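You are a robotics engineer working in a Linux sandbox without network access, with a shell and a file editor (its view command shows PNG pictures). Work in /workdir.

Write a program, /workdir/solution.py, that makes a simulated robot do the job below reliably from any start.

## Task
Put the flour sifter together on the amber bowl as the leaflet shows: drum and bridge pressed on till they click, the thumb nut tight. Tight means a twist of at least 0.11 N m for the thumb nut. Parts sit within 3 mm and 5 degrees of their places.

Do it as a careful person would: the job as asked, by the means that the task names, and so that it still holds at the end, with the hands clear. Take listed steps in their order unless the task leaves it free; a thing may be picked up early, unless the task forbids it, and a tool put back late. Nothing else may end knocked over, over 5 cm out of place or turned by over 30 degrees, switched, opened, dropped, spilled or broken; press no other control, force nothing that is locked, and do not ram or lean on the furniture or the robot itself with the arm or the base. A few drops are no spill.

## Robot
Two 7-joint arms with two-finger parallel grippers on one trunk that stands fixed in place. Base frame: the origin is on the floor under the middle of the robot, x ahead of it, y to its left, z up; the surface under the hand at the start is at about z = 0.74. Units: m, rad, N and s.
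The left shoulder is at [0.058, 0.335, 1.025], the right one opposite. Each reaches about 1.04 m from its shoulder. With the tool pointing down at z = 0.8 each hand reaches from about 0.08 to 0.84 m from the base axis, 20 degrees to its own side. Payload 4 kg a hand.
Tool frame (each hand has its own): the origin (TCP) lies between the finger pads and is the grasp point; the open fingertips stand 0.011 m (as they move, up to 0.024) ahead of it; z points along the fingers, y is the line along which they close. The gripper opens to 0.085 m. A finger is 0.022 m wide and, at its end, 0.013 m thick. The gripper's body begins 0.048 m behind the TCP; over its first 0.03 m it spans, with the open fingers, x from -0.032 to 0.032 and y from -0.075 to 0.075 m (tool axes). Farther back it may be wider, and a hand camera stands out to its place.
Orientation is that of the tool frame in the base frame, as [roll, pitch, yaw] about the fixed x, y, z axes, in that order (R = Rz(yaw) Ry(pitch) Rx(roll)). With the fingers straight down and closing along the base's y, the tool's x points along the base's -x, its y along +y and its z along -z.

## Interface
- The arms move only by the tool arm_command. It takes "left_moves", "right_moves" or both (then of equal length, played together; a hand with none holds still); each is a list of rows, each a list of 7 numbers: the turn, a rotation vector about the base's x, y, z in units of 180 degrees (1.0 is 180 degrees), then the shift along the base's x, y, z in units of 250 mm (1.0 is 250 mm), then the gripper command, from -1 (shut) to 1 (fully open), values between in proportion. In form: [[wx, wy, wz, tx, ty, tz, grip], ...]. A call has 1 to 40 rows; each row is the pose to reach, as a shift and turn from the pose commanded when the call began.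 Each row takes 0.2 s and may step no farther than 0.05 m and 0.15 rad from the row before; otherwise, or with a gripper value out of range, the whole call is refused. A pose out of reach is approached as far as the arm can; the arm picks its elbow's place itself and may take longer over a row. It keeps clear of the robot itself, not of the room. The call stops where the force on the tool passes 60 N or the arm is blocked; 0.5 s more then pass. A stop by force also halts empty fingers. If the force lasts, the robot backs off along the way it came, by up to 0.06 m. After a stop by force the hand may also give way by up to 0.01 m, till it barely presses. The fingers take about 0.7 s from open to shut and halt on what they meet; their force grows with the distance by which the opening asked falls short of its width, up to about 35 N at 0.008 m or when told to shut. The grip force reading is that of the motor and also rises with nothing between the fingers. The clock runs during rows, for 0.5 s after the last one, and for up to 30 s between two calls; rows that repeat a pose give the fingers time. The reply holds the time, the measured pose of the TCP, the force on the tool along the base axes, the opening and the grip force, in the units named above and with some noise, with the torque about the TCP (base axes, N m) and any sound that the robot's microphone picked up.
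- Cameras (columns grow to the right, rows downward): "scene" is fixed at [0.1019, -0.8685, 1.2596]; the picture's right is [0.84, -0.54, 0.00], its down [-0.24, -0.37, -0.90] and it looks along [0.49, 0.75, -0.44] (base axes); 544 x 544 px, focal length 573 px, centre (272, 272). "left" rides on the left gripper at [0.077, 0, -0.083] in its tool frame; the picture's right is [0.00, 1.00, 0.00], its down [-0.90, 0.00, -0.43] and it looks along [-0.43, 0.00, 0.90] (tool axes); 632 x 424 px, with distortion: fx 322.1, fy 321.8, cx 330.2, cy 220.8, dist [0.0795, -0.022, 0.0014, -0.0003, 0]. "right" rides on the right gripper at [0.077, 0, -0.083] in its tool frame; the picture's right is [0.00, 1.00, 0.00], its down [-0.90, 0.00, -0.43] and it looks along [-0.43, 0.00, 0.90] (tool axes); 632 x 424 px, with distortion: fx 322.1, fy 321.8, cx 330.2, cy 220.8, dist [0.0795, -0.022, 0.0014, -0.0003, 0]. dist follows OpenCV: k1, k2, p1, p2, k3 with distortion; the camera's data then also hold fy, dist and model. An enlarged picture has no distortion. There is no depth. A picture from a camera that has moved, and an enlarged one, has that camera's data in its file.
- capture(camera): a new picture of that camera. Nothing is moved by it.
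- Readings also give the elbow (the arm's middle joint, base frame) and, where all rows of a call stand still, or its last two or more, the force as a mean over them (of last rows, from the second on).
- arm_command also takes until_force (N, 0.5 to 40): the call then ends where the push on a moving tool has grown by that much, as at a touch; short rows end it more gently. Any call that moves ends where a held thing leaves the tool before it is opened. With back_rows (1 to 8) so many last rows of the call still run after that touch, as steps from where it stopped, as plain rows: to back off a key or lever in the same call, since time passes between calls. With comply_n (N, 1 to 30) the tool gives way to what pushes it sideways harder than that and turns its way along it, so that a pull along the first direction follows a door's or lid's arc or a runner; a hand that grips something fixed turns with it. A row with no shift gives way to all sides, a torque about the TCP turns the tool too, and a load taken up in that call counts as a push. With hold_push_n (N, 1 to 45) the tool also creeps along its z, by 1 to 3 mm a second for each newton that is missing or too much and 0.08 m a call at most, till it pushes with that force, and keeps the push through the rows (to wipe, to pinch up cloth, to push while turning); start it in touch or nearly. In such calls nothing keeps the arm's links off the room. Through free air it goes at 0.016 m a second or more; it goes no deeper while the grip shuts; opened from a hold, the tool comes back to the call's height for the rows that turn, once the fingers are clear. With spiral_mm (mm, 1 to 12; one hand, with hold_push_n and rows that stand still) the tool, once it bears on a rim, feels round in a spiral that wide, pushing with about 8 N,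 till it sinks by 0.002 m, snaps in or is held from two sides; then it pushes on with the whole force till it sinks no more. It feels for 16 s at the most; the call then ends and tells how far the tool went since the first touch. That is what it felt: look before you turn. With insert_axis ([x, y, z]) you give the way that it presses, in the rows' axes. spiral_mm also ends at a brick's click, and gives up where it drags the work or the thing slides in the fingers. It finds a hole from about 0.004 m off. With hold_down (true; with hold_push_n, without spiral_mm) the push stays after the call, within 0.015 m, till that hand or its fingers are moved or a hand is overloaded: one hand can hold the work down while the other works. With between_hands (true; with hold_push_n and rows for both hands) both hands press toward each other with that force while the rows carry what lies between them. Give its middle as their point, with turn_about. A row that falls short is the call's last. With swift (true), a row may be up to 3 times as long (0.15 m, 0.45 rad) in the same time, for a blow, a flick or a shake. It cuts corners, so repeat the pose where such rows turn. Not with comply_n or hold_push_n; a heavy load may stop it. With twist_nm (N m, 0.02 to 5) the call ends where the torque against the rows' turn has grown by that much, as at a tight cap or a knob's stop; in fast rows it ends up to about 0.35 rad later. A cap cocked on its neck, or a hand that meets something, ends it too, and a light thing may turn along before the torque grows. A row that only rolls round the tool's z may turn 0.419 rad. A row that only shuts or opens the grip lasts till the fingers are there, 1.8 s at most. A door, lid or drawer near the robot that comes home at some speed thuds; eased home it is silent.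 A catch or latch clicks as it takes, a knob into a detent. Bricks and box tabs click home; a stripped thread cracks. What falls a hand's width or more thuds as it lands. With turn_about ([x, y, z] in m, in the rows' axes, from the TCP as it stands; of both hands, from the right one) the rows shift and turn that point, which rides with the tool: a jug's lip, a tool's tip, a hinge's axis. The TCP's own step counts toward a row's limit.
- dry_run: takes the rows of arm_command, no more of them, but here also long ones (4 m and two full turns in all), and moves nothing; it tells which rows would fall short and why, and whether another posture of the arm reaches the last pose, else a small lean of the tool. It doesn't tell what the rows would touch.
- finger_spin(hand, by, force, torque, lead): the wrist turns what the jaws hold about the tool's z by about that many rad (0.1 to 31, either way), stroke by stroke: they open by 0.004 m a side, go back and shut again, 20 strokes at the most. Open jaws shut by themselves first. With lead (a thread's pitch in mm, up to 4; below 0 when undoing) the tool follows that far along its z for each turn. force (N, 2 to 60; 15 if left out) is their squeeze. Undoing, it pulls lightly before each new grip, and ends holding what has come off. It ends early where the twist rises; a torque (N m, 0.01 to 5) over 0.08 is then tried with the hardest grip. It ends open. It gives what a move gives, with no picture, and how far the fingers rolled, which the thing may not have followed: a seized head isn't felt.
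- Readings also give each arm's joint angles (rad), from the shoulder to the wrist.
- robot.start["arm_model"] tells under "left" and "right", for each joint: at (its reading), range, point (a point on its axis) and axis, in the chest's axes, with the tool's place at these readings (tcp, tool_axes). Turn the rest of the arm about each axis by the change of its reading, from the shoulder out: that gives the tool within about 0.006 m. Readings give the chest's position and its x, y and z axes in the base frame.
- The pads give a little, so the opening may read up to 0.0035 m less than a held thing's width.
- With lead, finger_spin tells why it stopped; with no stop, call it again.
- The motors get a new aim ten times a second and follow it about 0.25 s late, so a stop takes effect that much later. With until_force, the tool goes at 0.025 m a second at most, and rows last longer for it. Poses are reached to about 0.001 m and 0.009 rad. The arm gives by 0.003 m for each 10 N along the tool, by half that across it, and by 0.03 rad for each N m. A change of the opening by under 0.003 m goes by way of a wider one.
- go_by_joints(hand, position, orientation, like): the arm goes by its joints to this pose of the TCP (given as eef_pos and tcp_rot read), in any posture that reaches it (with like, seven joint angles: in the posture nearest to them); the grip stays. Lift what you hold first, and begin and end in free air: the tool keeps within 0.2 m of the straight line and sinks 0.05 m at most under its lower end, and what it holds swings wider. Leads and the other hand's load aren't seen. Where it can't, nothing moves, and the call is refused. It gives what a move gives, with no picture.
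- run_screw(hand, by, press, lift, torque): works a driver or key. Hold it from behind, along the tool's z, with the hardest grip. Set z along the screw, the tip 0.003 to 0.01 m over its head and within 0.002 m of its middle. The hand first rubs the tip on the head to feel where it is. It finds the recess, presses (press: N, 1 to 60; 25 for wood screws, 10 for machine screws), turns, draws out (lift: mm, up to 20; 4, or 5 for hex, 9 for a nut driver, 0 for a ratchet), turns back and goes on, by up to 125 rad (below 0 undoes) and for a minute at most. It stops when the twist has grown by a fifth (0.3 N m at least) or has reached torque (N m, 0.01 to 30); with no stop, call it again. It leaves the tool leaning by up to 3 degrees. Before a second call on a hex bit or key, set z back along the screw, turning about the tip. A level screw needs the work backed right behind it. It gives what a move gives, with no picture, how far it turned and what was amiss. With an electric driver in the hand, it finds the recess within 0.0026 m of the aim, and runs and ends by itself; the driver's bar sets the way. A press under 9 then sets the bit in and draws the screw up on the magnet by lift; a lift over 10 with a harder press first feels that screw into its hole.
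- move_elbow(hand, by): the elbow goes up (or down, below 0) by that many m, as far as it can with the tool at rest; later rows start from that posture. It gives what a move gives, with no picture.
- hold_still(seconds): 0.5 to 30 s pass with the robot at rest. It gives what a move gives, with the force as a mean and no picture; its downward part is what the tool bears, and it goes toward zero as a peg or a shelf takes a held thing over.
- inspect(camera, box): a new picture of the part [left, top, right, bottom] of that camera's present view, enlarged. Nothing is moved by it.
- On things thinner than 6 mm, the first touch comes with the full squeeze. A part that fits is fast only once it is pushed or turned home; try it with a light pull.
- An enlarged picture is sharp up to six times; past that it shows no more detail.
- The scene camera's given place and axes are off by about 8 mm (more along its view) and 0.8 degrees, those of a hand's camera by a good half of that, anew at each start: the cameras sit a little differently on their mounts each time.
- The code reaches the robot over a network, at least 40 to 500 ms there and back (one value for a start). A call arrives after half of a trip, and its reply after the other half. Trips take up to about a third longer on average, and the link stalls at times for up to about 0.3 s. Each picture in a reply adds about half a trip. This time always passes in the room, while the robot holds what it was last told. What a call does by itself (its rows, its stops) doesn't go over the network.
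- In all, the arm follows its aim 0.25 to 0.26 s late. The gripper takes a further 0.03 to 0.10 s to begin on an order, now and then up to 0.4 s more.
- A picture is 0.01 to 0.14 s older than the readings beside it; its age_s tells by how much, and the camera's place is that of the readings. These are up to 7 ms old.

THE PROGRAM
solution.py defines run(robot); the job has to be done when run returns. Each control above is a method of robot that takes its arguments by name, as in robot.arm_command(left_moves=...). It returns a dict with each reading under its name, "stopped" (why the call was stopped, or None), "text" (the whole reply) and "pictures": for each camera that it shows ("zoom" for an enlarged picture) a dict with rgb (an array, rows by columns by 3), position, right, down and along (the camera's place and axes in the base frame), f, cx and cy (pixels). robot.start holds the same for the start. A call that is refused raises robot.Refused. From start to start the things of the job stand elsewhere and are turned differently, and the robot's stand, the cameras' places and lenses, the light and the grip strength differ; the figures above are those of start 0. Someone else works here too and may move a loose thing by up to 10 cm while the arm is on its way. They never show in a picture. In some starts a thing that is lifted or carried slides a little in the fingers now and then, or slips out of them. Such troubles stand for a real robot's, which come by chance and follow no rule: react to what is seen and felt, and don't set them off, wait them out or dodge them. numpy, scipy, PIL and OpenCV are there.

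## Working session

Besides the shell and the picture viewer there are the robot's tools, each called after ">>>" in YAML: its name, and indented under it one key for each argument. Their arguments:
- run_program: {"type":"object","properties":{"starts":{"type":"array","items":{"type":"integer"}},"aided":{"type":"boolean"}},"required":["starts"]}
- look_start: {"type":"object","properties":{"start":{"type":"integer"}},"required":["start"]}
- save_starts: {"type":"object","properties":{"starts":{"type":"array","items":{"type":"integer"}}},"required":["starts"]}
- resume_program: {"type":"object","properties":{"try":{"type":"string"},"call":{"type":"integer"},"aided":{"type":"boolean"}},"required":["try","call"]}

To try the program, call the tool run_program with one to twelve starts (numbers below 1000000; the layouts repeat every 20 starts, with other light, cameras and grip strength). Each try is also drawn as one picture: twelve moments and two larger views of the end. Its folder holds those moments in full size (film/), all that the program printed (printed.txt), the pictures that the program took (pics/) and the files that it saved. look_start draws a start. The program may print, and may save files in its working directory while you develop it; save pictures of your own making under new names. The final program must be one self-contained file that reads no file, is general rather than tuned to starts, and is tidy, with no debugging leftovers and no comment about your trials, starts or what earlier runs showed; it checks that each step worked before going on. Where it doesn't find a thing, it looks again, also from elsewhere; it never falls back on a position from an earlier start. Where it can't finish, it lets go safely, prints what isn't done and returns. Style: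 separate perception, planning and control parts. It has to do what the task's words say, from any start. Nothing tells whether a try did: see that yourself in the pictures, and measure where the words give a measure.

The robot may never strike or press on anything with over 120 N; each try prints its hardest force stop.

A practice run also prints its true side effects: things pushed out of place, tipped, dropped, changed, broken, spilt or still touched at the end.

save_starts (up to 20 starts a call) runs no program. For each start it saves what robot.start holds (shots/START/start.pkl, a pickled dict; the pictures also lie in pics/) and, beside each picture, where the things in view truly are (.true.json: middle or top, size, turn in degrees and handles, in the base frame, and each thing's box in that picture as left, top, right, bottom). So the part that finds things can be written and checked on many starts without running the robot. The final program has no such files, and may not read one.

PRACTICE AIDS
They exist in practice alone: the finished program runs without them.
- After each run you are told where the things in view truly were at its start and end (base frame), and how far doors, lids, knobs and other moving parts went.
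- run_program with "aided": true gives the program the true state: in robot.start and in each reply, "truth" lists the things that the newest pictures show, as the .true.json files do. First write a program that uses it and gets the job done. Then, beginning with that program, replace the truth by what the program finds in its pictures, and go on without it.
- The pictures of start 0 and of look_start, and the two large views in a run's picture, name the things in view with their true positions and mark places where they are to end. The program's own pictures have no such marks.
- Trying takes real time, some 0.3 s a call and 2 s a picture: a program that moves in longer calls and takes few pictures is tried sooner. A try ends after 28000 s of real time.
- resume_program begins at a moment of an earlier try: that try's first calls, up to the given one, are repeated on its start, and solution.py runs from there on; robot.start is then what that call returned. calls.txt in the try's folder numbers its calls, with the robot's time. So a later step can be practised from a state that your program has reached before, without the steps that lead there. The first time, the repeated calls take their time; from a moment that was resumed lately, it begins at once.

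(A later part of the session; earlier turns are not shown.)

```bash
cd /workdir; cat dev/src/3_*.py dev/src/4_*.py
```

```text
# ======================================================================================
# Planning
# ======================================================================================

UPPER_ARM, FOREARM = 0.4208, 0.3143
WRIST = 0, 0, -0.31  # in the tool's frame
HEADROOM = 1.36  # for the wrist, under the shelf on the wall


def heading(tool):
    """The tool's turn about the vertical, from pointing down with its camera toward the robot."""
    level = tool @ DOWN
    return np.arctan2(level[1, 0] - level[0, 1], level[0, 0] + level[1, 1])


class Posture:
    """An arm with its tool at a pose and its elbow up.

    roll is the last joint's angle, from where the camera faces away from the elbow; it cannot
    pass a half turn. strain is a cost for being near the end of any joint's range, or near the
    trunk, the other arm or the shelf.
    """

    def __init__(self, shoulder, tool, roll=None):
        self.shoulder, self.tool = shoulder, tool
        wrist = carry(tool, WRIST)
        reach = wrist - shoulder
        span = np.linalg.norm(reach)
        ahead = reach / span
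        upward = (0, 0, 1) - ahead[2] * ahead
        along = (UPPER_ARM ** 2 - FOREARM ** 2 + span ** 2) / (2 * span)
        elbow = along * ahead + upward / np.linalg.norm(upward) * np.sqrt(
            max(UPPER_ARM ** 2 - along ** 2, 0))
        forearm = (reach - elbow) / np.linalg.norm(reach - elbow)
        x, y, z = forearm @ tool[:3, :3]
        bend = np.arctan2(np.hypot(x, y), z)
        droop = (z * forearm[2] - tool[2, 2]) / np.hypot(*forearm[:2])
        self.elbow, self.bearing = shoulder + elbow, np.arctan2(reach[1], reach[0])
        elbow_ahead = elbow[:2] @ reach[:2] / np.linalg.norm(reach[:2])
        self.roll = np.arctan2(y, x) if roll is None else roll
        self.strain = (100 * max(0.275 - span, span - 0.71, 0)
                       + 1500 * max(0.25 - span, span - 0.727, 0) + 15 * max(0.04 - elbow_ahead, 0)
                       + 20 * max(bend - 1.9, 0.35 - droop, 0) + 3 * max(abs(self.roll) - 2.4, 0)
                       + 30 * max(0.22 - wrist[0], -np.sign(shoulder[1]) * wrist[1] - 0.2, 0)
                       + 300 * max(wrist[2] - HEADROOM, 0))

    def at(self, tool):
        return Posture(self.shoulder, tool)

    def turn_to(self, other):
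        """The turn about the vertical that leads to another posture."""
        expected = other.roll - self.roll + other.bearing - self.bearing
        return expected + wrap(heading(other.tool) - heading(self.tool) - expected)

    def effort(self, *tools):
        """A cost for visiting these poses in turn."""
        postures = [self, *map(self.at, tools)]
        return sum(0.2 * abs(a.turn_to(b)) + b.strain for a, b in zip(postures, postures[1:]))


def plumb(tool):
    """The tool's pose without its lean."""
    return upright(place_of(tool), heading(tool)) @ DOWN


def smooth_path(posture, waypoints, step):
    """Poses through the waypoints, close enough together to be one row each."""
    poses = [posture.tool]
    for end in waypoints:
        start, angle = poses[-1], posture.turn_to(posture.at(end))
        offset = place_of(end) - place_of(start)
        if np.linalg.norm(offset[:2]) < 0.03 and abs(wrap(angle)) < 0.3:
            angle = wrap(angle)
        else:
            posture = posture.at(end)
        lean = rotation_between(start, turn(z=-angle) @ end)
        rows = max(np.linalg.norm(offset) / step, (abs(angle) + np.linalg.norm(lean)) / 0.145)
        speeds = np.r_[0.5, np.ones(max(int(np.ceil(rows)) - 1, 0)), 0.5]
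        for share in np.cumsum(speeds) / speeds.sum():
            pose = turn(z=share * angle) @ turn(*(share * lean)) @ start
            pose[:3, 3] = place_of(start) + share * offset
            poses.append(pose)
    return poses


def hand_points(opening):
    blocks = hand_blocks(opening)
    return np.vstack([block.grid((4 if k < 2 else 9) * MM) for k, block in enumerate(blocks)])


def closeness(gap):
    """A cost for the hand having no more than this gap to something."""
    return 0.25 * max(8 - gap / MM, 0) + 6 * max(2.5 - gap / MM, 0)


def crowding(points, things):
    """A cost for these points being near, or inside, any of the (shape, pose)s."""
    cost = 0.0
    for shape, pose in things:
        local = carry(inverse(pose), points[points[:, 2] < pose[2, 3] + shape.height + 0.02])
        if len(local):
            cost += closeness(shape.distance(local).min())
    return cost


def overreach(points, back):
    """A cost for being near the table, or past the trays' back, where the leaflet leans."""
    heights = points[:, 2] - TABLE
    beyond = points[:, 0] - back - np.tan(30 * DEG) * heights
    return 0.1 * max(beyond.max() / MM + 5, 0) + closeness(heights.min())


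def free_spot(tray, things):
    """The place about a tray's middle that is farthest from any of the (shape, pose)s."""
    spots = [shift(x, y, TRAY_FLOOR) @ tray for x, y in product((-0.01, 0.06), (-0.05, 0.05))]
    return place_of(max(spots, key=lambda spot: min(
        apart(spot, pose) - shape.radius for shape, pose in things if shape is not TRAY)))


def skyline(things, places, girth):
    """The top of the tallest thing that may be within girth of any of these places.

    A thing may have been moved since it was seen; one without a pose may be anywhere.
    """
    return max([TABLE + TRAY_RIM] + [
        TABLE + TRAY_FLOOR + shape.height if pose is None else pose[2, 3] + shape.height
        for shape, pose in things if pose is None
        or np.linalg.norm(places[:, :2] - pose[:2, 3], axis=1).min() < shape.radius + girth + 0.1])


def leeway(part, held):
    """The room to leave under a part that is held so: it may slide and droop in the fingers."""
    return 22 * MM + 0.15 * (np.linalg.norm(held[:2, 3]) + part.radius)


def route(start, end, things, hang, girth):
    """Waypoints over the things, for a hand that needs this much room below and around the TCP."""
    level = skyline(things, np.linspace(start[:3, 3], end[:3, 3], 30), girth) + hang
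    up, over = (shift(z=max(level - pose[2, 3], 0)) @ pose for pose in (start, end))
    return [up] * int(level > start[2, 3]) + [over] + [end] * int(level > end[2, 3])


def look_pose(target, distance, yaw, swing=(0, 0, 0)):
    """A tool pose with the camera straight over the target, then swung about it."""
    tool = turn(*swing) @ turn(z=yaw) @ turn(y=CAMERA_TILT - 0.12) @ DOWN
    spot = carry(CAMERA_IN_TOOL @ turn(x=0.12), (0, 0, distance))
    return shift(*(np.asarray(target) - carry(tool, spot))) @ tool


def rank_views(posture, things, back, target, distance, yaw, sideways=0.0, outward=0.0, aside=0.0):
    """Look poses like the one wished for, first those that suit the arm and are in free air.

    sideways and outward: the camera's swing to the left and away, as seen from the shoulder.
    aside: how far the target is to lie off the picture's middle.
    """
    frame = turn(z=np.arctan2(*(target - posture.shoulder)[1::-1]))
    corners = np.vstack([block.grid(1.0) for block in hand_blocks(FULL_OPENING)])
    options = []
    for more, swing, spin, less in product(np.arange(-2, 5) * 0.03, np.arange(-7, 5) / 10,
                                           (0, -0.6, 0.6), (0, 0.6)):
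        tool = look_pose(target, distance + more, yaw + spin,
                         carry(frame, ((less - 1) * sideways, outward + swing, 0))) @ shift(y=aside)
        low = skyline(things, tool[None, :3, 3], 0.11) + 0.05 - tool[2, 3]
        options.append((posture.at(tool).strain + 1000 * max(low, 0)
                        + 10 * overreach(carry(tool, corners), back)
                        + 5 * abs(more) + abs(swing) + abs(spin) + less, tool))
    return [tool for _, tool in sorted(options, key=lambda option: option[0])]


def zoom_box(picture, camera, points):
    """The part of a camera's picture that holds these points."""
    seen = carry(inverse(camera), points)
    flat = seen[:, :2] / np.maximum(seen[:, 2:], 0.03)
    pixels = flat * picture["f"] + (picture["cx"], picture["cy"])
    size = np.array(picture["rgb"].shape[1::-1])
    low, high = np.clip([pixels.min(0), pixels.max(0)], 0, size)
    half = np.clip(((high - low + 12) / size).max(), 0.2, 1) * size / 2
    middle = np.clip((low + high) / 2, half, size - half)
    return [int(round(v)) for v in (*(middle - half), *(middle + half))]


def frame_points(shape, pose, margin):
    """Points that enclose a shape with a margin."""
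    around = margin * np.vstack([np.eye(3), -np.eye(3)])
    points = shape.edges_from(np.array([1.0, 0, 1]))[0]
    return carry(pose, (points[::3, None] + around).reshape(-1, 3))


Grasp = namedtuple("Grasp", "tool opening width penalty")


def pinch(x, tip, yaw, width, gap=9, penalty=0.0, leans=(0,), past=0):
    """Grasps from above of a thickness at x, with the fingertips this high (mm and degrees).

    leans: turns about the line of closing. past: how far level fingers would reach beyond x.
    """
    return [Grasp(shift(x * MM) @ turn(z=yaw * DEG)
                  @ shift(-past * np.sin(lean) * MM, 0, (tip + 11 * abs(np.sin(lean))) * MM)
                  @ turn(y=lean) @ DOWN @ shift(z=-finger_length(width * MM)),
                  (width + 2 * gap) * MM, width * MM, penalty + 7 * abs(lean))
            for lean in np.radians(leans)]


def turned(grasps, angles):
    return [grasp._replace(tool=turn(z=angle * DEG) @ grasp.tool)
            for grasp in grasps for angle in angles]


ALL_ROUND = range(0, 360, 15)
LEANS = 0, -14, 14
GRASPS = {
    COLLAR: turned(pinch(62.8, 15.5, -90, 4.5) + pinch(62.8, 15.5, 90, 4.5), ALL_ROUND),
    MESH: turned(pinch(0, 5, 0, 12, leans=LEANS), range(0, 360, 30)),
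    DRUM: turned(pinch(58.2, 40, -90, 4.5) + pinch(58.2, 40, 90, 4.5),
                 [35, 50, 130, 145, *range(210, 331, 15)]),
    PADDLE: turned(pinch(0, 48, 0, 10, leans=LEANS), range(45, 360, 90))
    + turned(pinch(0, 48, 0, 10, penalty=0.6, leans=LEANS), range(0, 360, 90)),
    BRIDGE: turned(pinch(0, 8, 0, 28, leans=LEANS) + pinch(0, 14, 0, 28, penalty=2), (0, 180)),
    CRANK: pinch(22, 2, 0, 20, gap=7, leans=LEANS)
    + pinch(22, 2, 180, 20, gap=7, penalty=0.7, leans=LEANS)
    + [pinch(50, 14, yaw, 18, penalty=3 - np.cos(yaw * DEG))[0] for yaw in ALL_ROUND],
    NUT: turned(pinch(0, 2.5, 0, 26, gap=6) + pinch(0, 9, 0, 26, gap=6, penalty=6), ALL_ROUND),
}
# For a part on its side and for the nut upside down: to turn it, and to carry it as it lies.
SIDE_TURNS = {
    CRANK: [grasp for yaw in (-90, 90)
            for grasp in pinch(50, 13, yaw, 18, leans=(-75, 75), past=4)],
    NUT: turned(pinch(0, 0, 90, 26, gap=7, leans=(-75, 75), past=6), (0, 180))}
SIDE_LIFTS = {
    CRANK: [grasp for yaw in (-90, 90) for grasp in pinch(
        50, 16, yaw, 18, penalty=14, leans=(-105, -90, -75, 75, 90, 105), past=4)],
    NUT: turned(pinch(0, -4, 90, 26, gap=6, penalty=14, leans=(-105, -90, 90, 105), past=6),
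                (0, 180))}
UPSIDE_DOWN_TURNS, UPSIDE_DOWN_LIFTS = (
    [grasp._replace(tool=END_OVER_END @ grasp.tool) for grasp in grasps] for grasps in (
        turned(pinch(0, 3, 90, 26, gap=6, leans=(-22, 22), past=-3), (0, 180)),
        turned(pinch(0, 2.5, 0, 26, gap=6, penalty=18), ALL_ROUND)))
# Fingertips on top of a part, on alternate sides, to press it home.
PRESSES = {DRUM: turned(pinch(58.2, 62, 0, 0, gap=0), (60, 240, 90, 270, 120, 300)),
           BRIDGE: turned(pinch(0, 21, 0, 14, gap=0), range(0, 360, 30))
           + turned(pinch(42, 13.7, -90, 0, gap=0, penalty=3)
                    + pinch(42, 13.7, 90, 0, gap=0, penalty=3), (0, 180))}
NUT_HOLDS = turned(pinch(0, 3.5, 0, 26, gap=6), ALL_ROUND)


def rate_grasps(grasps, pose, goals, hover, posture, things, back):
    """Each grasp with its best goal, and a cost for lack of room and for the arm's effort.

    hover: how far above its goal the part is brought first.
    """
    def cramp(hand, tool):
        points = carry(tool, hand)
        return crowding(points, things) + overreach(points, back)

    options = []
    for grasp in grasps:
        hand = np.vstack([hand_points(grasp.opening), hand_points(grasp.width)[:600]])
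        tool = pose @ grasp.tool
        efforts = [posture.effort(tool, shift(z=hover) @ goal @ grasp.tool) for goal in goals]
        cost, best = min((efforts[k] + cramp(hand, goals[k] @ grasp.tool), k)
                         for k in np.argsort(efforts)[:6])
        options.append((cost + cramp(hand, tool) + grasp.penalty, grasp, goals[best]))
    return options


def righting_moves(part, pose):
    """A fallen part's next moves: a quarter turn toward upright, or a lift to a freer place.

    Each has its grasps, the part's pose when let go and its pose at rest, over the spot that it
    is taken to. It is let go while it still leans a little, to keep the hand clear of the table.
    """
    lying = shift(*-pose[:2, 3], -carry(pose, part.points)[:, 2].min()) @ pose
    if tilt_of(pose) > 135 * DEG:
        rest = TIPPED[part][0]
        return [(UPSIDE_DOWN_TURNS, shift(z=MM) @ turn(x=12 * DEG) @ rest, rest),
                (UPSIDE_DOWN_LIFTS, lying, lying)]
    leaning = shift(z=4 * MM) @ turn(x=np.copysign(20 * DEG, pose[2, 1]))
    return [(SIDE_TURNS[part], leaning, STANDING), (SIDE_LIFTS[part], lying, lying)]


def fork_pose(crank):
    """The hand nearly level and in line with the crank, its fingers on either side of the knob."""
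    return (crank @ shift(CRANK_THROW - 8 * MM, 0, 23 * MM) @ turn(y=82 * DEG) @ turn(z=np.pi)
            @ DOWN @ shift(z=-finger_length(0.03)))


# ======================================================================================
# Control
# ======================================================================================

GIVE = 0.3 * MM  # how far the arm yields for each newton along the tool
LOW_WRIST, LOW_ELBOW = 1.03, 1.17  # below these, the forearm may come near the stack
Load = namedtuple("Load", "part pose grasp")  # pose: that of the part in the tool's frame


class Setback(Exception):
    """A step did not go as planned, and may be tried again."""


class Rig:
    """The robot, with its latest readings and the number of latches that it has heard take."""

    def __init__(self, robot):
        self.robot, self.reading, self.latches = robot, robot.start, 0

    def call(self, control, **arguments):
        try:
            reply = getattr(self.robot, control)(**arguments)
        except self.robot.Refused as refusal:
            raise Setback(f"{control} was refused: {refusal}") from None
        if "time_s" in reply:
            self.reading = reply
        for sounds in re.findall("heard:(.*)", reply["text"]):
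            self.latches += sounds.count("snap") + sounds.count("click") - sounds.count("pop")
        return reply


class Arm:
    """Motion, gripper and camera of one arm."""

    def __init__(self, rig, side):
        self.rig, self.side = rig, side
        self.sign = 1 if side == "left" else -1
        chest = np.array(rig.reading["chest position"])
        self.shoulder = chest + rig.reading["arm_model"][side]["point"][1]
        self.mount, self.opening, self.load = np.eye(4), FULL_OPENING, None

    def read(self, name):
        return np.array(self.rig.reading[f"{self.side}_{name}"])

    @property
    def pose(self):
        turned = Rotation.from_euler("xyz", self.read("tcp_rot")).as_rotvec()
        return shift(*self.read("eef_pos")) @ turn(*turned)

    @property
    def width(self):
        return float(self.read("gripper_width"))

    @property
    def holding(self):
        return bool(self.load) and self.width > min(2 * MM, self.load.grasp.width / 2)

    @property
    def posture(self):
        return Posture(self.shoulder, self.pose, -self.sign * self.read("joint angles")[6])

    def rows(self, start, poses):
        """The argument of a command that leads from start through these poses."""
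        rows, last = [], np.zeros(3)
        for pose in poses:
            short = rotation_between(start, pose) / np.pi
            long = short * (1 - 2 / max(np.linalg.norm(short), 1e-9))
            last = min(short, long, key=lambda vector: np.linalg.norm(vector - last))
            rows.append([*last.tolist(), *((place_of(pose) - place_of(start)) / 0.25).tolist(),
                         2 * self.opening / FULL_OPENING - 1])
        return {f"{self.side}_moves": rows}

    def play(self, start, poses, **options):
        """Run through poses given as if the arm stood at start; tells why it stopped, if it did."""
        return self.rig.call("arm_command", **self.rows(start, poses), **options)["stopped"]

    def reaches(self, *waypoints):
        """Whether the arm could go through these waypoints; it does not move."""
        start, *poses = smooth_path(self.posture, waypoints, 0.04)
        rows = self.rows(start, poses[::-(len(poses) // 30 + 1)][::-1])
        try:
            return "short" not in self.rig.call("dry_run", **rows)["text"]
        except Setback:
            return False

    def move(self, *waypoints, step=0.04):
        """Go through waypoints in free air; tells whether the arm got to the last.

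        Where the wrist is low it goes by short stretches, to keep the elbow from sagging.
        """
        poses = smooth_path(self.posture, waypoints, step)
        while len(poses) > 1:
            turns = [np.linalg.norm(rotation_between(a, b)) for a, b in zip(poses, poses[1:])]
            low = [carry(pose, WRIST)[2] < LOW_WRIST for pose in poses[1:]]
            count = min(int(np.sum(np.cumsum(turns * np.where(low, 9, 1)) < 3.0)), 40)
            stopped = self.play(poses[0], poses[1:count + 1])
            if stopped:
                raise Setback(f"the {self.side} arm was stopped on its way: {stopped}")
            poses = poses[count:]
            if not self.is_at(poses[0], 8 * MM):
                return False
            self.lift_elbow()
        return True

    def lift_elbow(self):
        height = self.read("elbow")[2]
        sag = self.posture.elbow[2] - height
        if height < LOW_ELBOW and sag > 0.04:
            with suppress(Setback):
                self.rig.call("move_elbow", hand=self.side, by=float(sag - 0.02))

    @property
    def tangled(self):
        angles = self.read("joint angles")
        return angles[1] < 0 or abs(angles[[0, 2, 4]]).max() > 2.0

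    def untangle(self, pose):
        """Go by the joints to a pose high in free air, with room for each; tells whether it did."""
        like = [0, 0.5, 0, 1.5, 0, 1.3, float(-self.sign * self.posture.at(pose).roll)]
        angles = Rotation.from_matrix(pose[:3, :3]).as_euler("xyz")
        for _ in range(3):
            with suppress(Setback):
                self.rig.call("go_by_joints", hand=self.side, position=place_of(pose).tolist(),
                              orientation=angles.tolist(), like=like)
                return True
        return False

    def is_at(self, pose, tolerance):
        return (np.linalg.norm(place_of(pose) - place_of(self.pose)) < tolerance
                and np.linalg.norm(rotation_between(self.pose, pose)) * 0.08 < tolerance)

    def settle(self, pose, tolerance=0.8 * MM):
        """Go to a pose nearby, and take up what is left of the miss in level steps."""
        if not self.is_at(pose, tolerance) and not self.move(pose, step=0.01):
            raise Setback(f"the {self.side} arm cannot reach far enough")
        for _ in range(5):
            if apart(pose, self.pose) < tolerance:
                break
            self.slide(0.6 * (place_of(pose) - place_of(self.pose)), 0.01)

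    def slide(self, offset, step, **options):
        """Shift in a straight line by steps of this length; tells why it stopped, if it did."""
        count = int(np.clip(np.ceil(np.linalg.norm(offset) / step), 1, 40))
        poses = [shift(*(np.asarray(offset) * k / count)) for k in range(1, count + 1)]
        return self.play(np.eye(4), poses, **options)

    def rise(self, height, step=0.01):
        return self.slide((0, 0, height), step)

    def lower(self, depth, force, step=MM):
        """Go down until something pushes back with this force; tells whether it did."""
        return bool(self.slide((0, 0, -depth), step, until_force=force))

    def descend(self, height):
        """Go straight down to this height through what should be free air."""
        if self.pose[2, 3] > height and self.lower(self.pose[2, 3] - height, 4, 3 * MM):
            raise Setback(f"the {self.side} hand met something on its way down")

    def ease(self):
        """Stop pressing down."""
        if self.read("ft_force")[2] > 3:
            self.rise((self.read("ft_force")[2] - 1) * GIVE, MM)

    def push(self, force, rows=10, **options):
        return self.play(np.eye(4), [np.eye(4)] * rows, hold_push_n=force, **options)

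    def open(self, opening):
        self.opening = min(opening, FULL_OPENING)
        self.play(np.eye(4), [np.eye(4)] * 2)

    def shut(self):
        self.open(0.0)

    def screw(self, torque):
        """Run a nut down its thread; tells whether the twist rose to this torque."""
        for _ in range(7):
            stopped = self.rig.call("finger_spin", hand=self.side, by=25, force=15, torque=torque,
                                    lead=1.0)["stopped"]
            if stopped:
                return "torque asked" in stopped
        return False

    def picture(self, points=None):
        """A view of the hand camera: all of it, or enlarged round these points."""
        if points is None:
            picture = self.rig.call("capture", camera=self.side)["pictures"][self.side]
        else:
            whole = self.rig.robot.start["pictures"][self.side]
            box = zoom_box(whole, self.pose @ CAMERA_IN_TOOL @ self.mount, points)
            picture = self.rig.call("inspect", camera=self.side, box=box)["pictures"]["zoom"]
        return View(picture, self.mount, self.width)
```

```bash
cd /workdir; sed -n 1,300p dev/src/5_*.py
```

```text
# ======================================================================================
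# The job
# ======================================================================================

# seat: height of the part's foot over that of its base. slack: how far above that it may stop
# when it has gone in. latches: how many of them have taken when the step is done.
Step = namedtuple("Step", "part base seat slack latches")
STEPS = [Step(COLLAR, BOWL, 50 * MM, 2.5 * MM, 0),
         Step(MESH, COLLAR, 12.7 * MM, 2.5 * MM, 0),
         Step(DRUM, COLLAR, 16 * MM, 6 * MM, 1),
         Step(PADDLE, DRUM, 0.2 * MM, 3 * MM, 1),
         Step(BRIDGE, DRUM, 47.5 * MM, 4.5 * MM, 2),
         Step(CRANK, BRIDGE, 23.3 * MM, 3 * MM, 2),
         Step(NUT, BRIDGE, 40 * MM, 2.2 * MM, 2)]
Option = namedtuple("Option", "cost arm grasp goal")
BENCH_HALF_SIZE = 0.23, 0.72
HOVER = 35 * MM
NUT_TRAVEL = 6.1 * MM
TIGHT = 0.17  # N m
FIRM = 15  # N; enough for a latch to take, too little to force one open again
CRANK_PLAY = 5.5 * DEG  # each way, on the paddle's square
KNOB_PLAY = 2 * DEG  # each way, between the fingers

# Each: y of the spot looked at, and the camera's swing sideways and outward.
SWEEP = [(0.36, 0.35, -0.2), (0.36, 0, 0.25), (0.3, -0.6, 0), (0.03, 0.3, 0.1)]
# Each: distance, yaw, swing sideways and outward, and the offset from the picture's middle.
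CALIBRATION_VIEWS = [(0.42, 0, 0, 0.1, 0), (0.24, 1.7, 0.45, 0, 0), (0.34, 1.7, 0, 0, 0.14),
                     (0.26, 0, 0.45, 0, 0.11), (0.26, 0, -0.45, 0, -0.11),
                     (0.34, -1.7, 0, 0, -0.14), (0.24, -1.7, -0.45, 0, 0)]


class Bench:
    """What is known of the things on the table, and how the arms go about it and look at it."""

    def __init__(self, robot):
        self.rig = Rig(robot)
        self.arms = [Arm(self.rig, side) for side in ("left", "right")]
        self.loose = {step.part: None for step in STEPS}
        self.stack, self.trays = {BOWL: None}, []
        self.parked, self.calibrated, self.surveys = set(), set(), 0
        self.depth = 0.5  # x of the trays' middle

    @property
    def back(self):
        return self.depth + TRAY.points[:, 0].max()

    def things(self, without=None):
        listed = [*self.loose.items(), *self.stack.items(), *((TRAY, pose) for pose in self.trays)]
        return [(shape, pose) for shape, pose in listed if shape is not without]

    def found(self, without):
        return [(shape, pose) for shape, pose in self.things(without) if pose is not None]

    def hiding(self, shape, pose):
        """The things that may hide parts of a shape at this pose."""
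        return [(other, at) for other, at in self.found(shape)
                if other not in (TRAY, BOWL) and apart(at, pose) < 0.14]

    def other(self, arm):
        return self.arms[arm is self.arms[0]]

    def shift_stack(self, member, pose):
        """Take it that the whole stack has gone with this member of it."""
        old = self.stack[member]
        spin = wrap(yaw_of(pose) - yaw_of(old), member.period) if member.period else 0.0
        change = upright(place_of(pose), spin) @ shift(*-place_of(old))
        self.stack = {shape: change @ at for shape, at in self.stack.items()}

    def follow_turn(self, member, views):
        """Note how a member of the stack that turns freely is turned now."""
        pose = self.stack[member]
        fit = fit_shape(member, pose, views, (1, 1, 1, 1.5, 3, 10),
                        others=self.hiding(member, pose))
        if fit.support > 0.5:
            self.stack[member] = upright(place_of(pose), yaw_of(fit.pose))

    def fly(self, arm, end):
        part, hang, girth, step = None, 0.055, 0.1, 0.04
        if arm.load:
            part, held, step = arm.load.part, arm.load.pose, 0.025
            lean = max(np.hypot(*tool[:2, 2]) for tool in (arm.pose, end))
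            hang = held[2, 3] + leeway(part, held)
            girth = np.hypot(*held[:2, 3]) + part.radius + 0.15 * lean
        if not arm.move(*route(arm.pose, end, self.things(part), hang, girth), step=step):
            level = skyline(self.things(part), end[None, :3, 3], 2.0) + hang + 0.05
            arm.rise(max(level - arm.pose[2, 3], 0), step)
            if not arm.untangle(shift(z=max(level - end[2, 3], 0)) @ end):
                raise Setback(f"the {arm.side} arm finds no way")
            arm.move(end, step=step)

    def park(self, arm):
        if arm not in self.parked:
            rest = upright((0.37, 0.56 * arm.sign, 1.0), np.pi) @ DOWN
            self.fly(arm, rest)
            if arm.tangled:
                arm.untangle(rest)
            self.parked.add(arm)

    def travel(self, arm, end):
        self.park(self.other(arm))
        self.parked.discard(arm)
        self.fly(arm, end)

    def look(self, arm, target, *wish):
        self.park(self.other(arm))
        tools = rank_views(arm.posture, self.things(), self.back, np.asarray(target), *wish)
        self.travel(arm, next(filter(arm.reaches, (tools[k * k] for k in range(9))), tools[0]))

    def look_closely(self, arm, target, distance, points):
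        """Enlarged views of these points round a target, from two sides."""
        yaw, views = heading(arm.pose), []
        for sideways in (0.4, -0.4):
            self.look(arm, target, distance, yaw, sideways)
            views.append(arm.picture(points))
        return views

    def glance(self, arm, shape, guess, spread):
        """One enlarged view of a thing from where the hand is, and the thing's pose in it."""
        view = arm.picture(frame_points(shape, guess, 0.012))
        fit = fit_shape(shape, guess, [view], spread, others=self.hiding(shape, guess))
        if not trusted(fit):
            raise Setback(f"the {shape.name} is not where it was")
        return view, fit.pose

    def sweep(self, arm):
        """Whole pictures of an arm's half of the table, from other places each time."""
        x, views = self.depth + (0.02, -0.03, 0.06)[self.surveys % 3], []
        for y, sideways, outward in SWEEP:
            self.look(arm, (x, y * arm.sign, TABLE), 0.42, np.pi, sideways * arm.sign, outward)
            views.append(arm.picture())
        return views

    def find_tray(self, arm, views):
        return next(search_shape(TRAY, views, (0.5, 0.33 * arm.sign), 0.2, TABLE))

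    def calibrate(self, arm, views):
        """Find how a hand's camera sits, by looking at one blue ring from many sides."""
        ring, pose = find_ring(views, (self.depth, 0.25 * arm.sign), (0.26, 0.43))
        facing = np.arctan2(*(place_of(pose) - arm.shoulder)[1::-1]) + np.pi
        close_ups = []
        for distance, yaw, *wish in CALIBRATION_VIEWS:
            self.look(arm, carry(pose, (0, 0, 0.7 * ring.height)), distance, facing + yaw, *wish)
            close_ups.append(arm.picture(frame_points(ring, pose, 0.025)))
        mount = find_mount(ring, pose, close_ups)
        if mount is None:
            raise Setback(f"the {ring.name} did not stay still for the {arm.side} camera")
        arm.mount = mount
        for view in views:
            view.mount = mount
        self.calibrated.add(arm)

    def examine(self, part, guess, floor):
        """The fit of a small part in close views of a place where it may have fallen."""
        middle = carry(guess, part.middle)
        views = self.look_closely(self.arms[int(middle[1] < 0)], middle, 0.24,
                                  frame_points(part, guess, 0.035))
        return find_fallen(part, views, middle, floor)

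    def find(self, shape, last, views, floor):
        """A thing's pose in the views: near where it was last, else anywhere; None if not seen."""
        fits = [] if last is None else [fit_loose(shape, last, views, self.hiding(shape, last))]
        if not fits or merit(fits[0]) < CLEAR_FIT:
            fits += find_standing(shape, views, (self.depth, 0), BENCH_HALF_SIZE, floor)
        for rough in sorted(fits, key=merit, reverse=True)[:5]:
            if shape in TIPPED and max(map(merit, fits)) < CLEAR_FIT:
                fits.append(self.examine(shape, rough.pose, floor))
        best = max(fits, key=merit)
        return best.pose if trusted(best) else None

    def survey(self):
        """Look over the whole table with both hands and note where everything is."""
        views = []
        for arm in self.arms:
            own = self.sweep(arm)
            if not self.calibrated:
                guess, self.depth = self.depth, self.find_tray(arm, own)[0, 3]
                if abs(self.depth - guess) > 0.03:
                    own += self.sweep(arm)
            if arm not in self.calibrated:
                self.calibrate(arm, own)
            views += own
        self.surveys += 1
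        self.trays = [self.find_tray(arm, views) for arm in self.arms]
        self.depth = np.mean([tray[0, 3] for tray in self.trays])
        widest = next(shape for shape in (DRUM, COLLAR, BOWL) if shape in self.stack)
        last = self.stack[widest]
        pose = self.find(widest, last, views, TABLE if last is None else last[2, 3])
        if pose is None:
            raise Setback(f"the {widest.name} is not to be seen")
        if last is None:
            self.stack[BOWL] = upright(place_of(pose))
        else:
            self.shift_stack(widest, pose)
        for part, last in self.loose.items():
            self.loose[part] = self.find(part, last, views, TABLE + 2 * MM)


class Job:
    """The leaflet's steps."""

    def __init__(self, robot):
        self.bench = Bench(robot)
        self.rig = self.bench.rig
        self.uses = Counter()

    def goals(self, step):
        """The poses that a part may have on the stack.

        The handle faces the nearer arm, which is to turn the nut; the crank, opposite the handle,
        then faces the free hand.
        """
        stack, part = self.bench.stack, step.part
        if part is DRUM:
            yaws = [np.pi if stack[COLLAR][1, 3] < 0.025 else 0.0]
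        elif part is CRANK:
            away = yaw_of(stack[DRUM]) - np.pi / 2
            yaws = [away + wrap(yaw_of(stack[PADDLE]) - away, np.pi / 2)]
        elif part.period:
            yaws = yaw_of(stack[DRUM]) + np.arange(0, 6.2, part.period)
        else:
            yaws = np.array(ALL_ROUND) * DEG
        return [upright(place_of(stack[step.base]) + (0, 0, step.seat), yaw) for yaw in yaws]

    def top(self):
        return max(pose[2, 3] + shape.height for shape, pose in self.bench.stack.items())

    def sits(self, step, pose):
        """Whether a part at this pose has gone into its place, fastened or not."""
        goal = self.goals(step)[0]
        lowest = -3 * MM - NUT_TRAVEL * (step.part is NUT)
        return (pose is not None and apart(pose, goal) < 8 * MM
                and lowest < pose[2, 3] - goal[2, 3] < step.slack + 1.5 * MM
                and tilt_of(pose) < (13 if step.part is CRANK else 5) * DEG)

    def clicked(self, step):
        """Whether this step's part is one that latches, and has been heard to."""
        return step.part in PRESSES and self.rig.latches >= step.latches

    def plan(self, arms, part, pose, grasps, goals):
        """The option that suits a part best; a grasp that has been tried counts for less."""
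        bench, options = self.bench, []
        hover = min(self.top() + HOVER - goals[0][2, 3], 0.1)
        for arm in arms:
            remote = 5 * np.linalg.norm(arm.shoulder - place_of(pose))
            options += [Option(cost + remote + 8 * self.uses[arm, id(grasp)], arm, grasp, goal)
                        for cost, grasp, goal in rate_grasps(
                            grasps, pose, goals, hover, arm.posture, bench.found(part), bench.back)]
        options.sort(key=lambda option: option.cost)
        for k, (cost, arm, grasp, goal) in enumerate(options[:12]):
            if cost < options[0].cost + 20:
                bench.park(bench.other(arm))
                if arm.reaches(pose @ grasp.tool, shift(z=hover) @ goal @ grasp.tool):
                    return options[k]
        return options[0]._replace(cost=options[0].cost + 20)

    def approach(self, arm, part, grasp):
        """Come over a part, measuring it from two sides; tells whether the grasp still suits it."""
        bench, pose = self.bench, self.bench.loose[part]
        self.uses[arm, id(grasp)] += 1
        camera_side = np.cross(place_of(pose) - arm.shoulder, (pose @ grasp.tool)[:3, 0])[2]
        bench.look(arm, carry(pose, part.middle), 0.22, heading(pose @ grasp.tool),
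                   -np.copysign(0.45, camera_side))
        arm.open(grasp.opening)
        first, pose = bench.glance(arm, part, pose, doubt(pose))
        tool = pose @ grasp.tool
        bench.travel(arm, shift(z=max(arm.pose[2, 3] - tool[2, 3], 0.1)) @ tool)
        arm.descend(pose[2, 3] + part.height + 0.045)
        second, pose = bench.glance(arm, part, pose, (2.5, 2.5, 0.7, 1, 1, 2))
        pose = fit_shape(part, pose, [first, second], (1.5, 1.5, 2, 2, 2, 1),
                         others=bench.hiding(part, pose)).pose
        if tilt_of(pose) < 2 * DEG:
            pose = upright(place_of(pose), yaw_of(pose))
        mistaken = part is NUT and wrong_way_round(pose, second)
        bench.loose[part] = pose @ END_OVER_END if mistaken else pose
        return not mistaken

    def grip(self, arm, part, grasp):
        """Grip the part under the hand, lift it a little, and see that it is in the fingers."""
        pose = self.bench.loose[part]
        tool = pose @ grasp.tool
        arm.settle(shift(z=arm.pose[2, 3] - tool[2, 3]) @ tool)
        arm.descend(tool[2, 3])
        arm.shut()
        if abs(arm.width - grasp.width) > 2.5 * MM:
            raise Setback(f"the grip on the {part.name} failed")
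        arm.load = Load(part, inverse(arm.pose) @ pose, grasp)
        arm.rise(0.015, 4 * MM)
        self.measure_load(arm, arm.picture(frame_points(part, arm.pose @ arm.load.pose, 0.012)))

    def measure_load(self, arm, view):
        part = arm.load.part
        fit = fit_held(part, arm.pose @ arm.load.pose, view)
        if not arm.holding or not trusted(fit):
            raise Setback(f"the {part.name} is not in the fingers as it was")
        arm.load = arm.load._replace(pose=inverse(arm.pose) @ fit.pose)
        if tilt_of(arm.load.grasp.tool @ arm.load.pose) > 20 * DEG:
            raise Setback(f"the {part.name} hangs askew in the fingers")

    def sight(self, arm, step, goal):
        """Over the stack, measure the held part and its base in one picture; gives the new goal."""
```

```bash
cd /workdir; sed -n 300,600p dev/src/5_*.py; cat dev/hook.py dev/s.sh dev/sm.py
```

```text
        """Over the stack, measure the held part and its base in one picture; gives the new goal."""
        bench, part = self.bench, step.part
        height = self.top() + leeway(part, arm.load.pose) - goal[2, 3]
        bench.travel(arm, shift(z=height) @ goal @ inverse(arm.load.pose))
        base = bench.stack[step.base]
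        view = arm.picture(np.vstack([frame_points(part, arm.pose @ arm.load.pose, 0.01),
                                      frame_points(step.base, base, 0.006)]))
        self.measure_load(arm, view)
        hiding = [(shape, pose) for shape, pose in bench.stack.items()
                  if shape not in (step.base, BOWL)] + [(part, arm.pose @ arm.load.pose)]
        fit = fit_shape(step.base, base, [view], (3, 3, 0.6, 0, 0, 3), others=hiding)
        if fit.support < 0.5:
            raise Setback(f"the {step.base.name} is not where it was")
        bench.shift_stack(step.base, fit.pose)
        return min(self.goals(step), key=lambda new: abs(wrap(yaw_of(new) - yaw_of(goal))))

    def insert(self, arm, step, goal):
        """Lower the held part into its place; gives that place."""
        for attempt in range(4):
            goal = self.sight(arm, step, goal)
            tool = goal @ inverse(arm.load.pose)
            arm.settle(shift(z=self.top() + 4 * MM - goal[2, 3]) @ tool, 0.5 * MM)
            arm.lower(arm.pose[2, 3] - tool[2, 3] + 4 * MM, 3)
            if attempt and arm.pose[2, 3] - tool[2, 3] > step.slack:
                arm.push(6, 3, spiral_mm=3, insert_axis=[0, 0, -1])
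                arm.ease()
                arm.lower(max(arm.pose[2, 3] - tool[2, 3], 0) + 3 * MM, 3)
            if not arm.holding:
                raise Setback(f"the {step.part.name} has left the fingers")
            if arm.pose[2, 3] - tool[2, 3] < step.slack or self.clicked(step):
                return goal
            arm.rise(self.top() + 8 * MM - (arm.pose @ arm.load.pose)[2, 3], 3 * MM)
        raise Setback(f"the {step.part.name} does not go in")

    def press(self, arm, latches):
        """Press down by small steps until so many latches hold, but never hard."""
        for _ in range(8):
            if self.rig.latches >= latches or arm.read("ft_force")[2] > FIRM:
                break
            arm.slide((0, 0, -1.2 * MM), 0.6 * MM)
        arm.ease()

    def release(self, arm):
        arm.open(arm.load.grasp.opening)
        arm.load = None
        arm.rise(0.05)

    def put_down(self, arm):
        """Set the held part down at its place among the loose things."""
        tool = self.bench.loose[arm.load.part] @ inverse(arm.load.pose)
        with suppress(Setback):
            self.bench.travel(arm, shift(z=0.025) @ tool)
        if arm.holding:
            arm.lower(arm.pose[2, 3] - tool[2, 3] + 0.01, 3)
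        self.release(arm)

    def turn_up(self, part):
        """Take a fallen part one move nearer to standing, and leave it on a tray."""
        bench, pose, moves = self.bench, self.bench.loose[part], []
        for (arm, tray), (grasps, leaning, rest) in product(zip(bench.arms, bench.trays),
                                                            righting_moves(part, pose)):
            spot = free_spot(tray, bench.found(part))
            goals = [upright(spot, yaw * DEG) @ leaning for yaw in ALL_ROUND]
            if arm.sign * pose[1, 3] > -0.2:
                moves.append((self.plan([arm], part, pose, grasps, goals), inverse(leaning) @ rest))
        (_, arm, grasp, goal), settling = min(moves, key=lambda move: move[0].cost)
        if self.approach(arm, part, grasp):
            self.grip(arm, part, grasp)
            bench.travel(arm, plumb(shift(z=0.08) @ goal @ grasp.tool))
            bench.loose[part] = goal
            self.put_down(arm)
            bench.loose[part] = goal @ settling
            arm.move(plumb(arm.pose))

    def fetch(self, step):
        """Get a part into the fingers, upright; gives the arm and the part's goal."""
        bench, part = self.bench, step.part
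        if bench.loose[part] is None:
            raise Setback(f"the {part.name} is not to be seen")
        for _ in range(6):
            if tipped(bench.loose[part]):
                self.turn_up(part)
                continue
            _, arm, grasp, goal = self.plan(bench.arms, part, bench.loose[part], GRASPS[part],
                                            self.goals(step))
            if self.approach(arm, part, grasp):
                self.grip(arm, part, grasp)
                return arm, goal
        raise Setback(f"the {part.name} cannot be stood up")

    def place(self, step):
        """Fetch a part and set it in its place."""
        arm, goal = self.fetch(step)
        goal = self.insert(arm, step, goal)
        if step.part in PRESSES:
            self.press(arm, step.latches)
        self.bench.loose[step.part] = goal
        self.release(arm)

    def check(self, step):
        """See from two sides that a part sits in its place; gives the views."""
        bench, part = self.bench, step.part
        pose = bench.loose[part] = bench.stack.pop(part, bench.loose.get(part))
        arm = min(bench.arms, key=lambda arm: apart(arm.pose, pose))
        points = np.vstack([frame_points(part, pose, 0.012),
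                            frame_points(step.base, bench.stack[step.base], 0.005)])
        views = bench.look_closely(arm, carry(pose, part.middle), 0.22 + part.height / 2, points)
        fit = fit_shape(part, pose, views, (2.5, 2.5, 2, 2, 3, 3), others=bench.hiding(part, pose))
        bench.loose[part] = fit.pose
        if not trusted(fit) or not self.sits(step, fit.pose):
            raise Setback(f"the {part.name} does not sit in its place")
        del bench.loose[part]
        x, y, seat = place_of(self.goals(step)[0])
        height = np.clip(fit.pose[2, 3], seat - NUT_TRAVEL * (part is NUT), seat)
        bench.stack[part] = upright((x, y, height), yaw_of(fit.pose))
        bench.shift_stack(part, upright((*fit.pose[:2, 3], height), yaw_of(fit.pose)))
        for member in (PADDLE, CRANK):
            if member in bench.stack and member is not part:
                bench.follow_turn(member, views)
        return views

    def reach_down(self, arms, part, grasps, above):
        """Bring a hand to a part on the stack, this far above one of the grasps; gives its arm."""
        pose = self.bench.stack[part]
        _, arm, grasp, _ = self.plan(arms, part, pose, grasps, [pose])
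        tool = pose @ grasp.tool
        self.bench.travel(arm, shift(z=0.04) @ tool)
        arm.open(grasp.opening)
        arm.settle(shift(z=0.03) @ tool)
        arm.descend(tool[2, 3] + above)
        return arm

    def press_home(self, latches):
        """Press with the fingertips, at one place after another, until so many latches hold."""
        part = BRIDGE if BRIDGE in self.bench.stack else DRUM
        for side in (0, 1, 0):
            arm = self.reach_down(self.bench.arms, part, PRESSES[part][side::2], 9 * MM)
            arm.lower(14 * MM, 3)
            self.press(arm, latches)
            arm.rise(0.04)
            if self.rig.latches >= latches:
                return
        raise Setback(f"the {part.name} does not click")

    def helper(self):
        """The arm that the crank points to."""
        return max(self.bench.arms, key=lambda arm: arm.sign * self.bench.stack[CRANK][1, 0])

    @contextmanager
    def knob_held(self, helper, opening):
        """Have the crank's knob between a hand's fingers for a while."""
        fork = fork_pose(self.bench.stack[CRANK])
        helper.open(0.04)
        self.bench.parked.discard(helper)
        try:
            if (not helper.move(shift(z=0.08) @ fork @ shift(z=-0.1), fork @ shift(z=-0.04))
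                    or helper.slide(place_of(fork) - place_of(helper.pose), 3 * MM, until_force=4)):
                raise Setback("the crank's knob cannot be held")
            helper.open(opening)
            yield
        finally:
            helper.open(0.04)
            helper.move(helper.pose @ shift(z=-0.08))
        self.bench.park(helper)

    def tighten(self):
        """Screw the nut tight while the other hand keeps the crank from turning."""
        bench, helper = self.bench, self.helper()
        arm = self.reach_down([bench.other(helper)], NUT, NUT_HOLDS, 0)
        with self.knob_held(helper, 0.024):
            if not arm.screw(TIGHT):
                raise Setback("the thumb nut does not get tight")
            bench.shift_stack(NUT, shift(*arm.pose[:2, 3], bench.stack[NUT][2, 3]))
            bench.stack[PADDLE] = bench.stack[PADDLE] @ turn(z=-CRANK_PLAY)
            arm.rise(0.05)

    def check_nut(self, step):
        """See that the nut has gone all the way down to the crank, and how the bridge is turned."""
        bench, stack = self.bench, self.bench.stack
        stack[NUT] = shift(z=-NUT_TRAVEL) @ self.goals(step)[0]
        views = self.check(step)
        bridge = fit_shape(BRIDGE, stack[BRIDGE], views, (2, 2, 2, 2, 2, 3),
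                           others=bench.hiding(BRIDGE, stack[BRIDGE])).pose
        if stack[NUT][2, 3] - bridge[2, 3] > step.seat - NUT_TRAVEL + 2.5 * MM:
            raise Setback("the thumb nut is not down on the crank")
        spin = turn(z=yaw_of(bridge) - yaw_of(stack[BRIDGE]))
        stack[BRIDGE], stack[DRUM] = stack[BRIDGE] @ spin, stack[DRUM] @ spin

    def align_crank(self, step):
        """Set the crank opposite the handle, in the middle of its play on the paddle.

        Tightening leaves it at one end of that play. Swung to and fro, it takes the paddle along.
        """
        stack, swing, trim = self.bench.stack, CRANK_PLAY + KNOB_PLAY, 0.0
        for attempt in range(4):
            self.check_nut(step)
            crank, helper = yaw_of(stack[CRANK]), self.helper()
            miss = wrap(yaw_of(stack[BRIDGE]) + np.pi / 2 - crank, np.pi)
            if max(abs(miss), abs(wrap(yaw_of(stack[PADDLE]) - crank, np.pi / 2))) < 3 * DEG:
                return
            trim += 0.6 * miss * bool(attempt)
            self.bench.park(self.bench.other(helper))
            with self.knob_held(helper, 0.02):
                stack[CRANK] = stack[CRANK] @ turn(z=miss)
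                stack[PADDLE] = upright(place_of(stack[PADDLE]), crank + miss)
                for angle in (-swing, swing, -KNOB_PLAY):
                    helper.move(fork_pose(stack[CRANK] @ turn(z=angle + trim)), step=3 * MM)
        raise Setback("the crank does not stay opposite the handle")

    def let_go(self):
        """Put back what a hand still holds, and lift the hands off."""
        for arm in self.bench.arms:
            if arm.holding:
                self.put_down(arm)
            elif arm not in self.bench.parked:
                arm.load = None
                arm.open(max(arm.opening, arm.width + 0.014))
                arm.rise(np.clip(1.0 - arm.pose[2, 3], 0, 0.05))

    def attempt(self, step):
        """Do what is left to do of a step."""
        loose = self.bench.loose
        if step.part in loose and not self.clicked(step) and not self.sits(step, loose[step.part]):
            self.place(step)
        self.check(step)
        if self.rig.latches < step.latches:
            self.press_home(step.latches)
            self.check(step)
        if step.part is NUT:
            self.tighten()
            self.align_crank(step)
        if self.rig.latches < step.latches:
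            raise Setback("a latch has come open")

    def complete(self, step):
        """Try a step until it is done, looking the table over anew after each setback."""
        for attempt in range(6):
            try:
                if attempt:
                    self.let_go()
                if attempt or not self.bench.surveys:
                    self.bench.survey()
                self.attempt(step)
                return True
            except Setback as setback:
                print(f"Setback: {setback}.")
        return False

    def retire(self):
        """Empty both hands and take them clear of everything."""
        for _ in range(3):
            try:
                self.let_go()
                for arm in self.bench.arms:
                    self.bench.park(arm)
                return
            except Setback as setback:
                print(f"Setback: {setback}.")


def run(robot):
    job = Job(robot)
    left = list(dropwhile(job.complete, STEPS))
    job.retire()
    if left:
        print("Not done: fitting the", ", ".join(step.part.name for step in left))
    else:
        print("Done: the sifter is together and its thumb nut is tight.")

# ---- development hook ----
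import pickle as _pk, time as _tm, re as _re
np.set_printoptions(precision=2, suppress=True, linewidth=220)
_out=open('out.txt','w'); _log=[]; _truth={}; _state={'n':0,'pic':0,'t':0}
_print=print
def P(*a): _print(*a,file=_out,flush=True)
def print(*a):
    P('>>',*a)
    if 'not done' in str(a).lower() or 'Setback' in str(a): _print(' '.join(map(str,a))[:120])
def six(a,b): return np.r_[(place_of(b)-place_of(a))/MM,rotation_between(a,b)/DEG]
def true_pose(t):
    n=t['name'].split()[-1]; c=np.array(t['centre'],float); c[2]-=t['size'][2]/2; y=t['yaw']*DEG
    if t['tilt']==0: c[2]=t['foot_top_z'][0]
    if n=='tray': y+=np.pi/2
    return upright(c,y)@{'drum':shift(0,-.0185,0),'crank':shift(-.0247,0,0)}.get(n,np.eye(4))
_call=Rig.call
def _logged(self,control,**a):
    r=_call(self,control,**a); _state['n']+=1
    for t in r.get('truth') or []: _truth[t['name'].replace('sifter ','').replace('amber ','')]=t
    if control=='dry_run' and 'short' in r['text']: P('   DRY',r['text'][:200])
    if 'time_s' in r:
        h='left' if 'left_moves' in a or a.get('hand')=='left' else 'right' if 'right_moves' in a or a.get('hand')=='right' else _state.get('h','left'); _state['h']=h
        extra=[l for l in r['text'].split('\n') if not _re.match(r'(time_s|left_|right_|chest|(left|right) joints allow|truth)',l)]
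        o={k:np.round(v,2).tolist() if k in ('position','orientation','like','by') else v for k,v in a.items() if not k.endswith('_moves')}
        rows=a.get(h+'_moves')
        P(f"  c{_state['n']} t{r['time_s']:.0f} {control[:6]} {h[0]} {len(rows) if rows else ''} {o or ''} p{(np.array(r[h+'_eef_pos'])*1e3).round(1)} f{r[h+'_ft_force']} w{r[h+'_gripper_width']*1e3:.1f} q{np.array(r[h+'_joint angles']).round(1)} e{r[h+'_elbow'][2]:.2f}",'| '+' / '.join(extra)[:330] if extra else '')
    return r
Rig.call=_logged
_pic=Arm.picture
def _picture(self,*a,**k):
    v=_pic(self,*a,**k); _state['pic']+=1; v.id=_state['pic']; v.side=self.side; v.width=self.width; v.call=_state['n']
    _views[v.id]=dict(png=cv2.imencode('.png',v.rgb)[1].tobytes(),stated=v.stated,mount=v.mount,focal=v.focal,centre=v.centre,lens=v.lens,width=v.width,side=v.side,call=v.call,truth=dict(_truth))
    return v
_views={}
Arm.picture=_picture
_fit=fit_shape
def fit_shape(shape,guess,views,spread,pivot=None,others=(),**k):
    f=_fit(shape,guess,views,spread,pivot,others,**k)
    _log.append(dict(shape=shape.name,guess=guess,views=[v.id for v in views],spread=spread,pivot=pivot,others=[(s.name,p) for s,p in others],fit=tuple(f),k=k,mounts=[v.mount for v in views]))
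    P(f"    fit#{len(_log)-1} {shape.name} v{[v.id for v in views]} at{(place_of(f.pose)*1e3).round(1)} yaw{yaw_of(f.pose)/DEG:.1f} tilt{tilt_of(f.pose)/DEG:.1f} d{six(guess,f.pose).round(1)} sup{f.support:.2f} col{f.colour:.2f}")
    return f
_check=Job.check
def _chk(self,step):
    try:
        r=_check(self,step); print('checked',step.part.name,six(self.bench.stack[step.part],[f for f in _log if f['shape']==step.part.name][-1]['fit'][0])); return r
    finally:
        n=step.part.name
        if n in _truth: P('   TRUE',n,_truth[n]['centre'],_truth[n]['yaw'],_truth[n]['tilt'],_truth[n]['foot_top_z'])
Job.check=_chk
_cn=Job.check_nut
def _cn2(self,step):
    try: return _cn(self,step)
    finally: print('final',{n[:5]:(t['yaw'],t['tilt']) for n,t in _truth.items() if 'tray' not in n and 'leaf' not in n})
Job.check_nut=_cn2
_sm=solve_mount
def solve_mount(s):
    m,p,miss=_sm(s); print('calibrated',round(miss,1),six(np.eye(4),m)); return m,p,miss
_cg=rate_grasps
def rate_grasps(grasps,pose,goals,hover,posture,*a):
    o=_cg(grasps,pose,goals,hover,posture,*a); r=min(o,key=lambda x:x[0]); P('  option','left' if posture.shoulder[1]>0 else 'right',round(r[0],1),six(DOWN,r[1].tool).round()); return o
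_plan=Job.plan
def _plan2(self,arms,part,*a):
    r=_plan(self,arms,part,*a); print('grasp',part.name,round(r.cost,1),r.arm.side); return r
Job.plan=_plan2
_ml=Job.measure_load
def _wwr(n,v,f=wrong_way_round):
    r=f(n,v); print('face wrong' if r else 'face right',round(tilt_of(n)/DEG),[t['tilt'] for k,t in _truth.items() if 'nut' in k]); return r
wrong_way_round=_wwr
def _ml2(self,arm,view):
    b=arm.load.pose
    try: _ml(self,arm,view)
    finally: print('in hand',six(b,arm.load.pose))
Job.measure_load=_ml2
_si=Job.sight
def _si2(self,*a):
    _state['goal']=_si(self,*a); return _state['goal']
Job.sight=_si2
_lo=Arm.lower
def _lo2(self,*a,**k):
    r=_lo(self,*a,**k)
    if self.load and 'goal' in _state: print('seated',six(_state['goal'],self.pose@self.load.pose))
    return r
Arm.lower=_lo2
_su=Bench.survey
def _su2(self):
    _su(self); print('survey',{s.name[:5]:None if p is None else (place_of(p)*1e3).round().astype(int).tolist() for s,p in self.things()})
    if self.surveys>1: print('truth',{n[:6]:(t['centre'],t['tilt']) for n,t in _truth.items() if 'tray' not in n and 'leaf' not in n})
Bench.survey=_su2
_run=run
def run(robot):
    robot.start.setdefault('arm_model',{'left': {'point': [0, [0.0576, 0.3348, 0]]}, 'right': {'point': [0, [0.0576, -0.3348, 0]]}})
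    if not {'left','right'}<=set(robot.start.get('pictures') or ()):
        robot.start['pictures']={s:robot.capture(camera=s)['pictures'][s] for s in ('left','right')}
    for t in robot.start.get('truth') or []: _truth[t['name'].replace('sifter ','').replace('amber ','')]=t
    try: _run(robot)
    except Exception as e:
        import traceback; P(traceback.format_exc()); _print("CRASH",repr(e)[:200])
    finally:
        _pk.dump((_views,_log),open('log.pkl','wb'))
        import resource; u=resource.getrusage(resource.RUSAGE_SELF); P('>> cpu',round(u.ru_utime+u.ru_stime),'MB',u.ru_maxrss//1024)
python3 /workdir/dev/sm.py "$@" | sed 's/|\(coll\|mesh\|drum\|padd\|brid\|cran\|thum\)-/\1/g; s/the [a-z]* arm was stopped on its way: //g; s/ s[0-9]\{2,3\}\.[0-9]\/[^ ~^]*/ v/g; s/ cr-pa [3-7] cr-dr [-0-9]* tilt [0-9]//; s/colll meshl drumr\* paddr bridl\*/../; s/ cr-dr//; s/ tilt//; s/cr-pa//' | cut -c1-600; date
import sys,re,glob,numpy as np
for d in [x for a in sys.argv[1:] for x in sorted(glob.glob('/workdir/runs/'+a))]:
    rolled=0
    out=[d.split('start')[-1]]
    for l in open(d+'/out.txt'):
        if l.startswith('>> grasp'): out.append(' |'+l.split()[2][:4]+'-'+l.split()[-1][0]+(l.split()[-2] if float(l.split()[-2])>9 else ''))
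        elif re.match('>> (in hand|seated|checked)',l):
            v=np.array(re.search(r'\[(.*?)\]',l).group(1).split(),float); a,z,r=np.linalg.norm(v[:2]),v[2],np.linalg.norm(v[3:])
            if (a>2.5 or abs(z)>2.2 or r>3) and not (l[3]=='c' and a<2.5 and ('crank' in l and r<10 or 'nut' in l and abs(z+6)<1.2)): out.append(f" {l[3]}{a:.1f}/{z:.1f}/{r:.1f}")
        elif l.startswith('>> calib'):
            if float(l.split()[2])>2: out.append(' cal'+l.split()[2])
        elif re.match('>> (Setback|Not|Done)',l): out.append(' ['+l[3:].strip()[:5 if l[3]=='D' else 90]+']')
        elif l.startswith('>> final') and 'crank' in l:
            t=eval(l[9:])
            if t: out.append(f" cr-pa {(t['crank'][0]-t['paddl'][0]+45)%90-45:.0f} cr-dr {(t['crank'][0]-t['drum'][0]+270)%360-180:.0f} tilt {max(v[1] for v in t.values())}")
        elif 'heard' in l: out.append(' <'+re.search(r'heard: ([^/]*)',l).group(1).strip()[:30]+'>')
        elif 'fingers rolled' in l:
            rolled+=float(re.search(r'rolled: ([\d.-]+)',l).group(1).rstrip('.'))
            if 'twist' in l: out.append(f' r{rolled:.0f}!')
        elif 'DRY' in l: out.append('~')
        elif ' move_e ' in l: out.append('^')
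        elif 'out of reach' in l: out.append(' SHORT')
        elif 'leant' in l or 'blocked' in l: out.append(' LEANT')
        elif 'Traceback' in l: out.append(' CRASH')
    print(re.sub(r'~+','~',''.join(out)).replace('Setback: ','').replace(' <snap>','*').replace('tilts [0, 0, 0, 1, 4, 0, 0, 1]',''))
```

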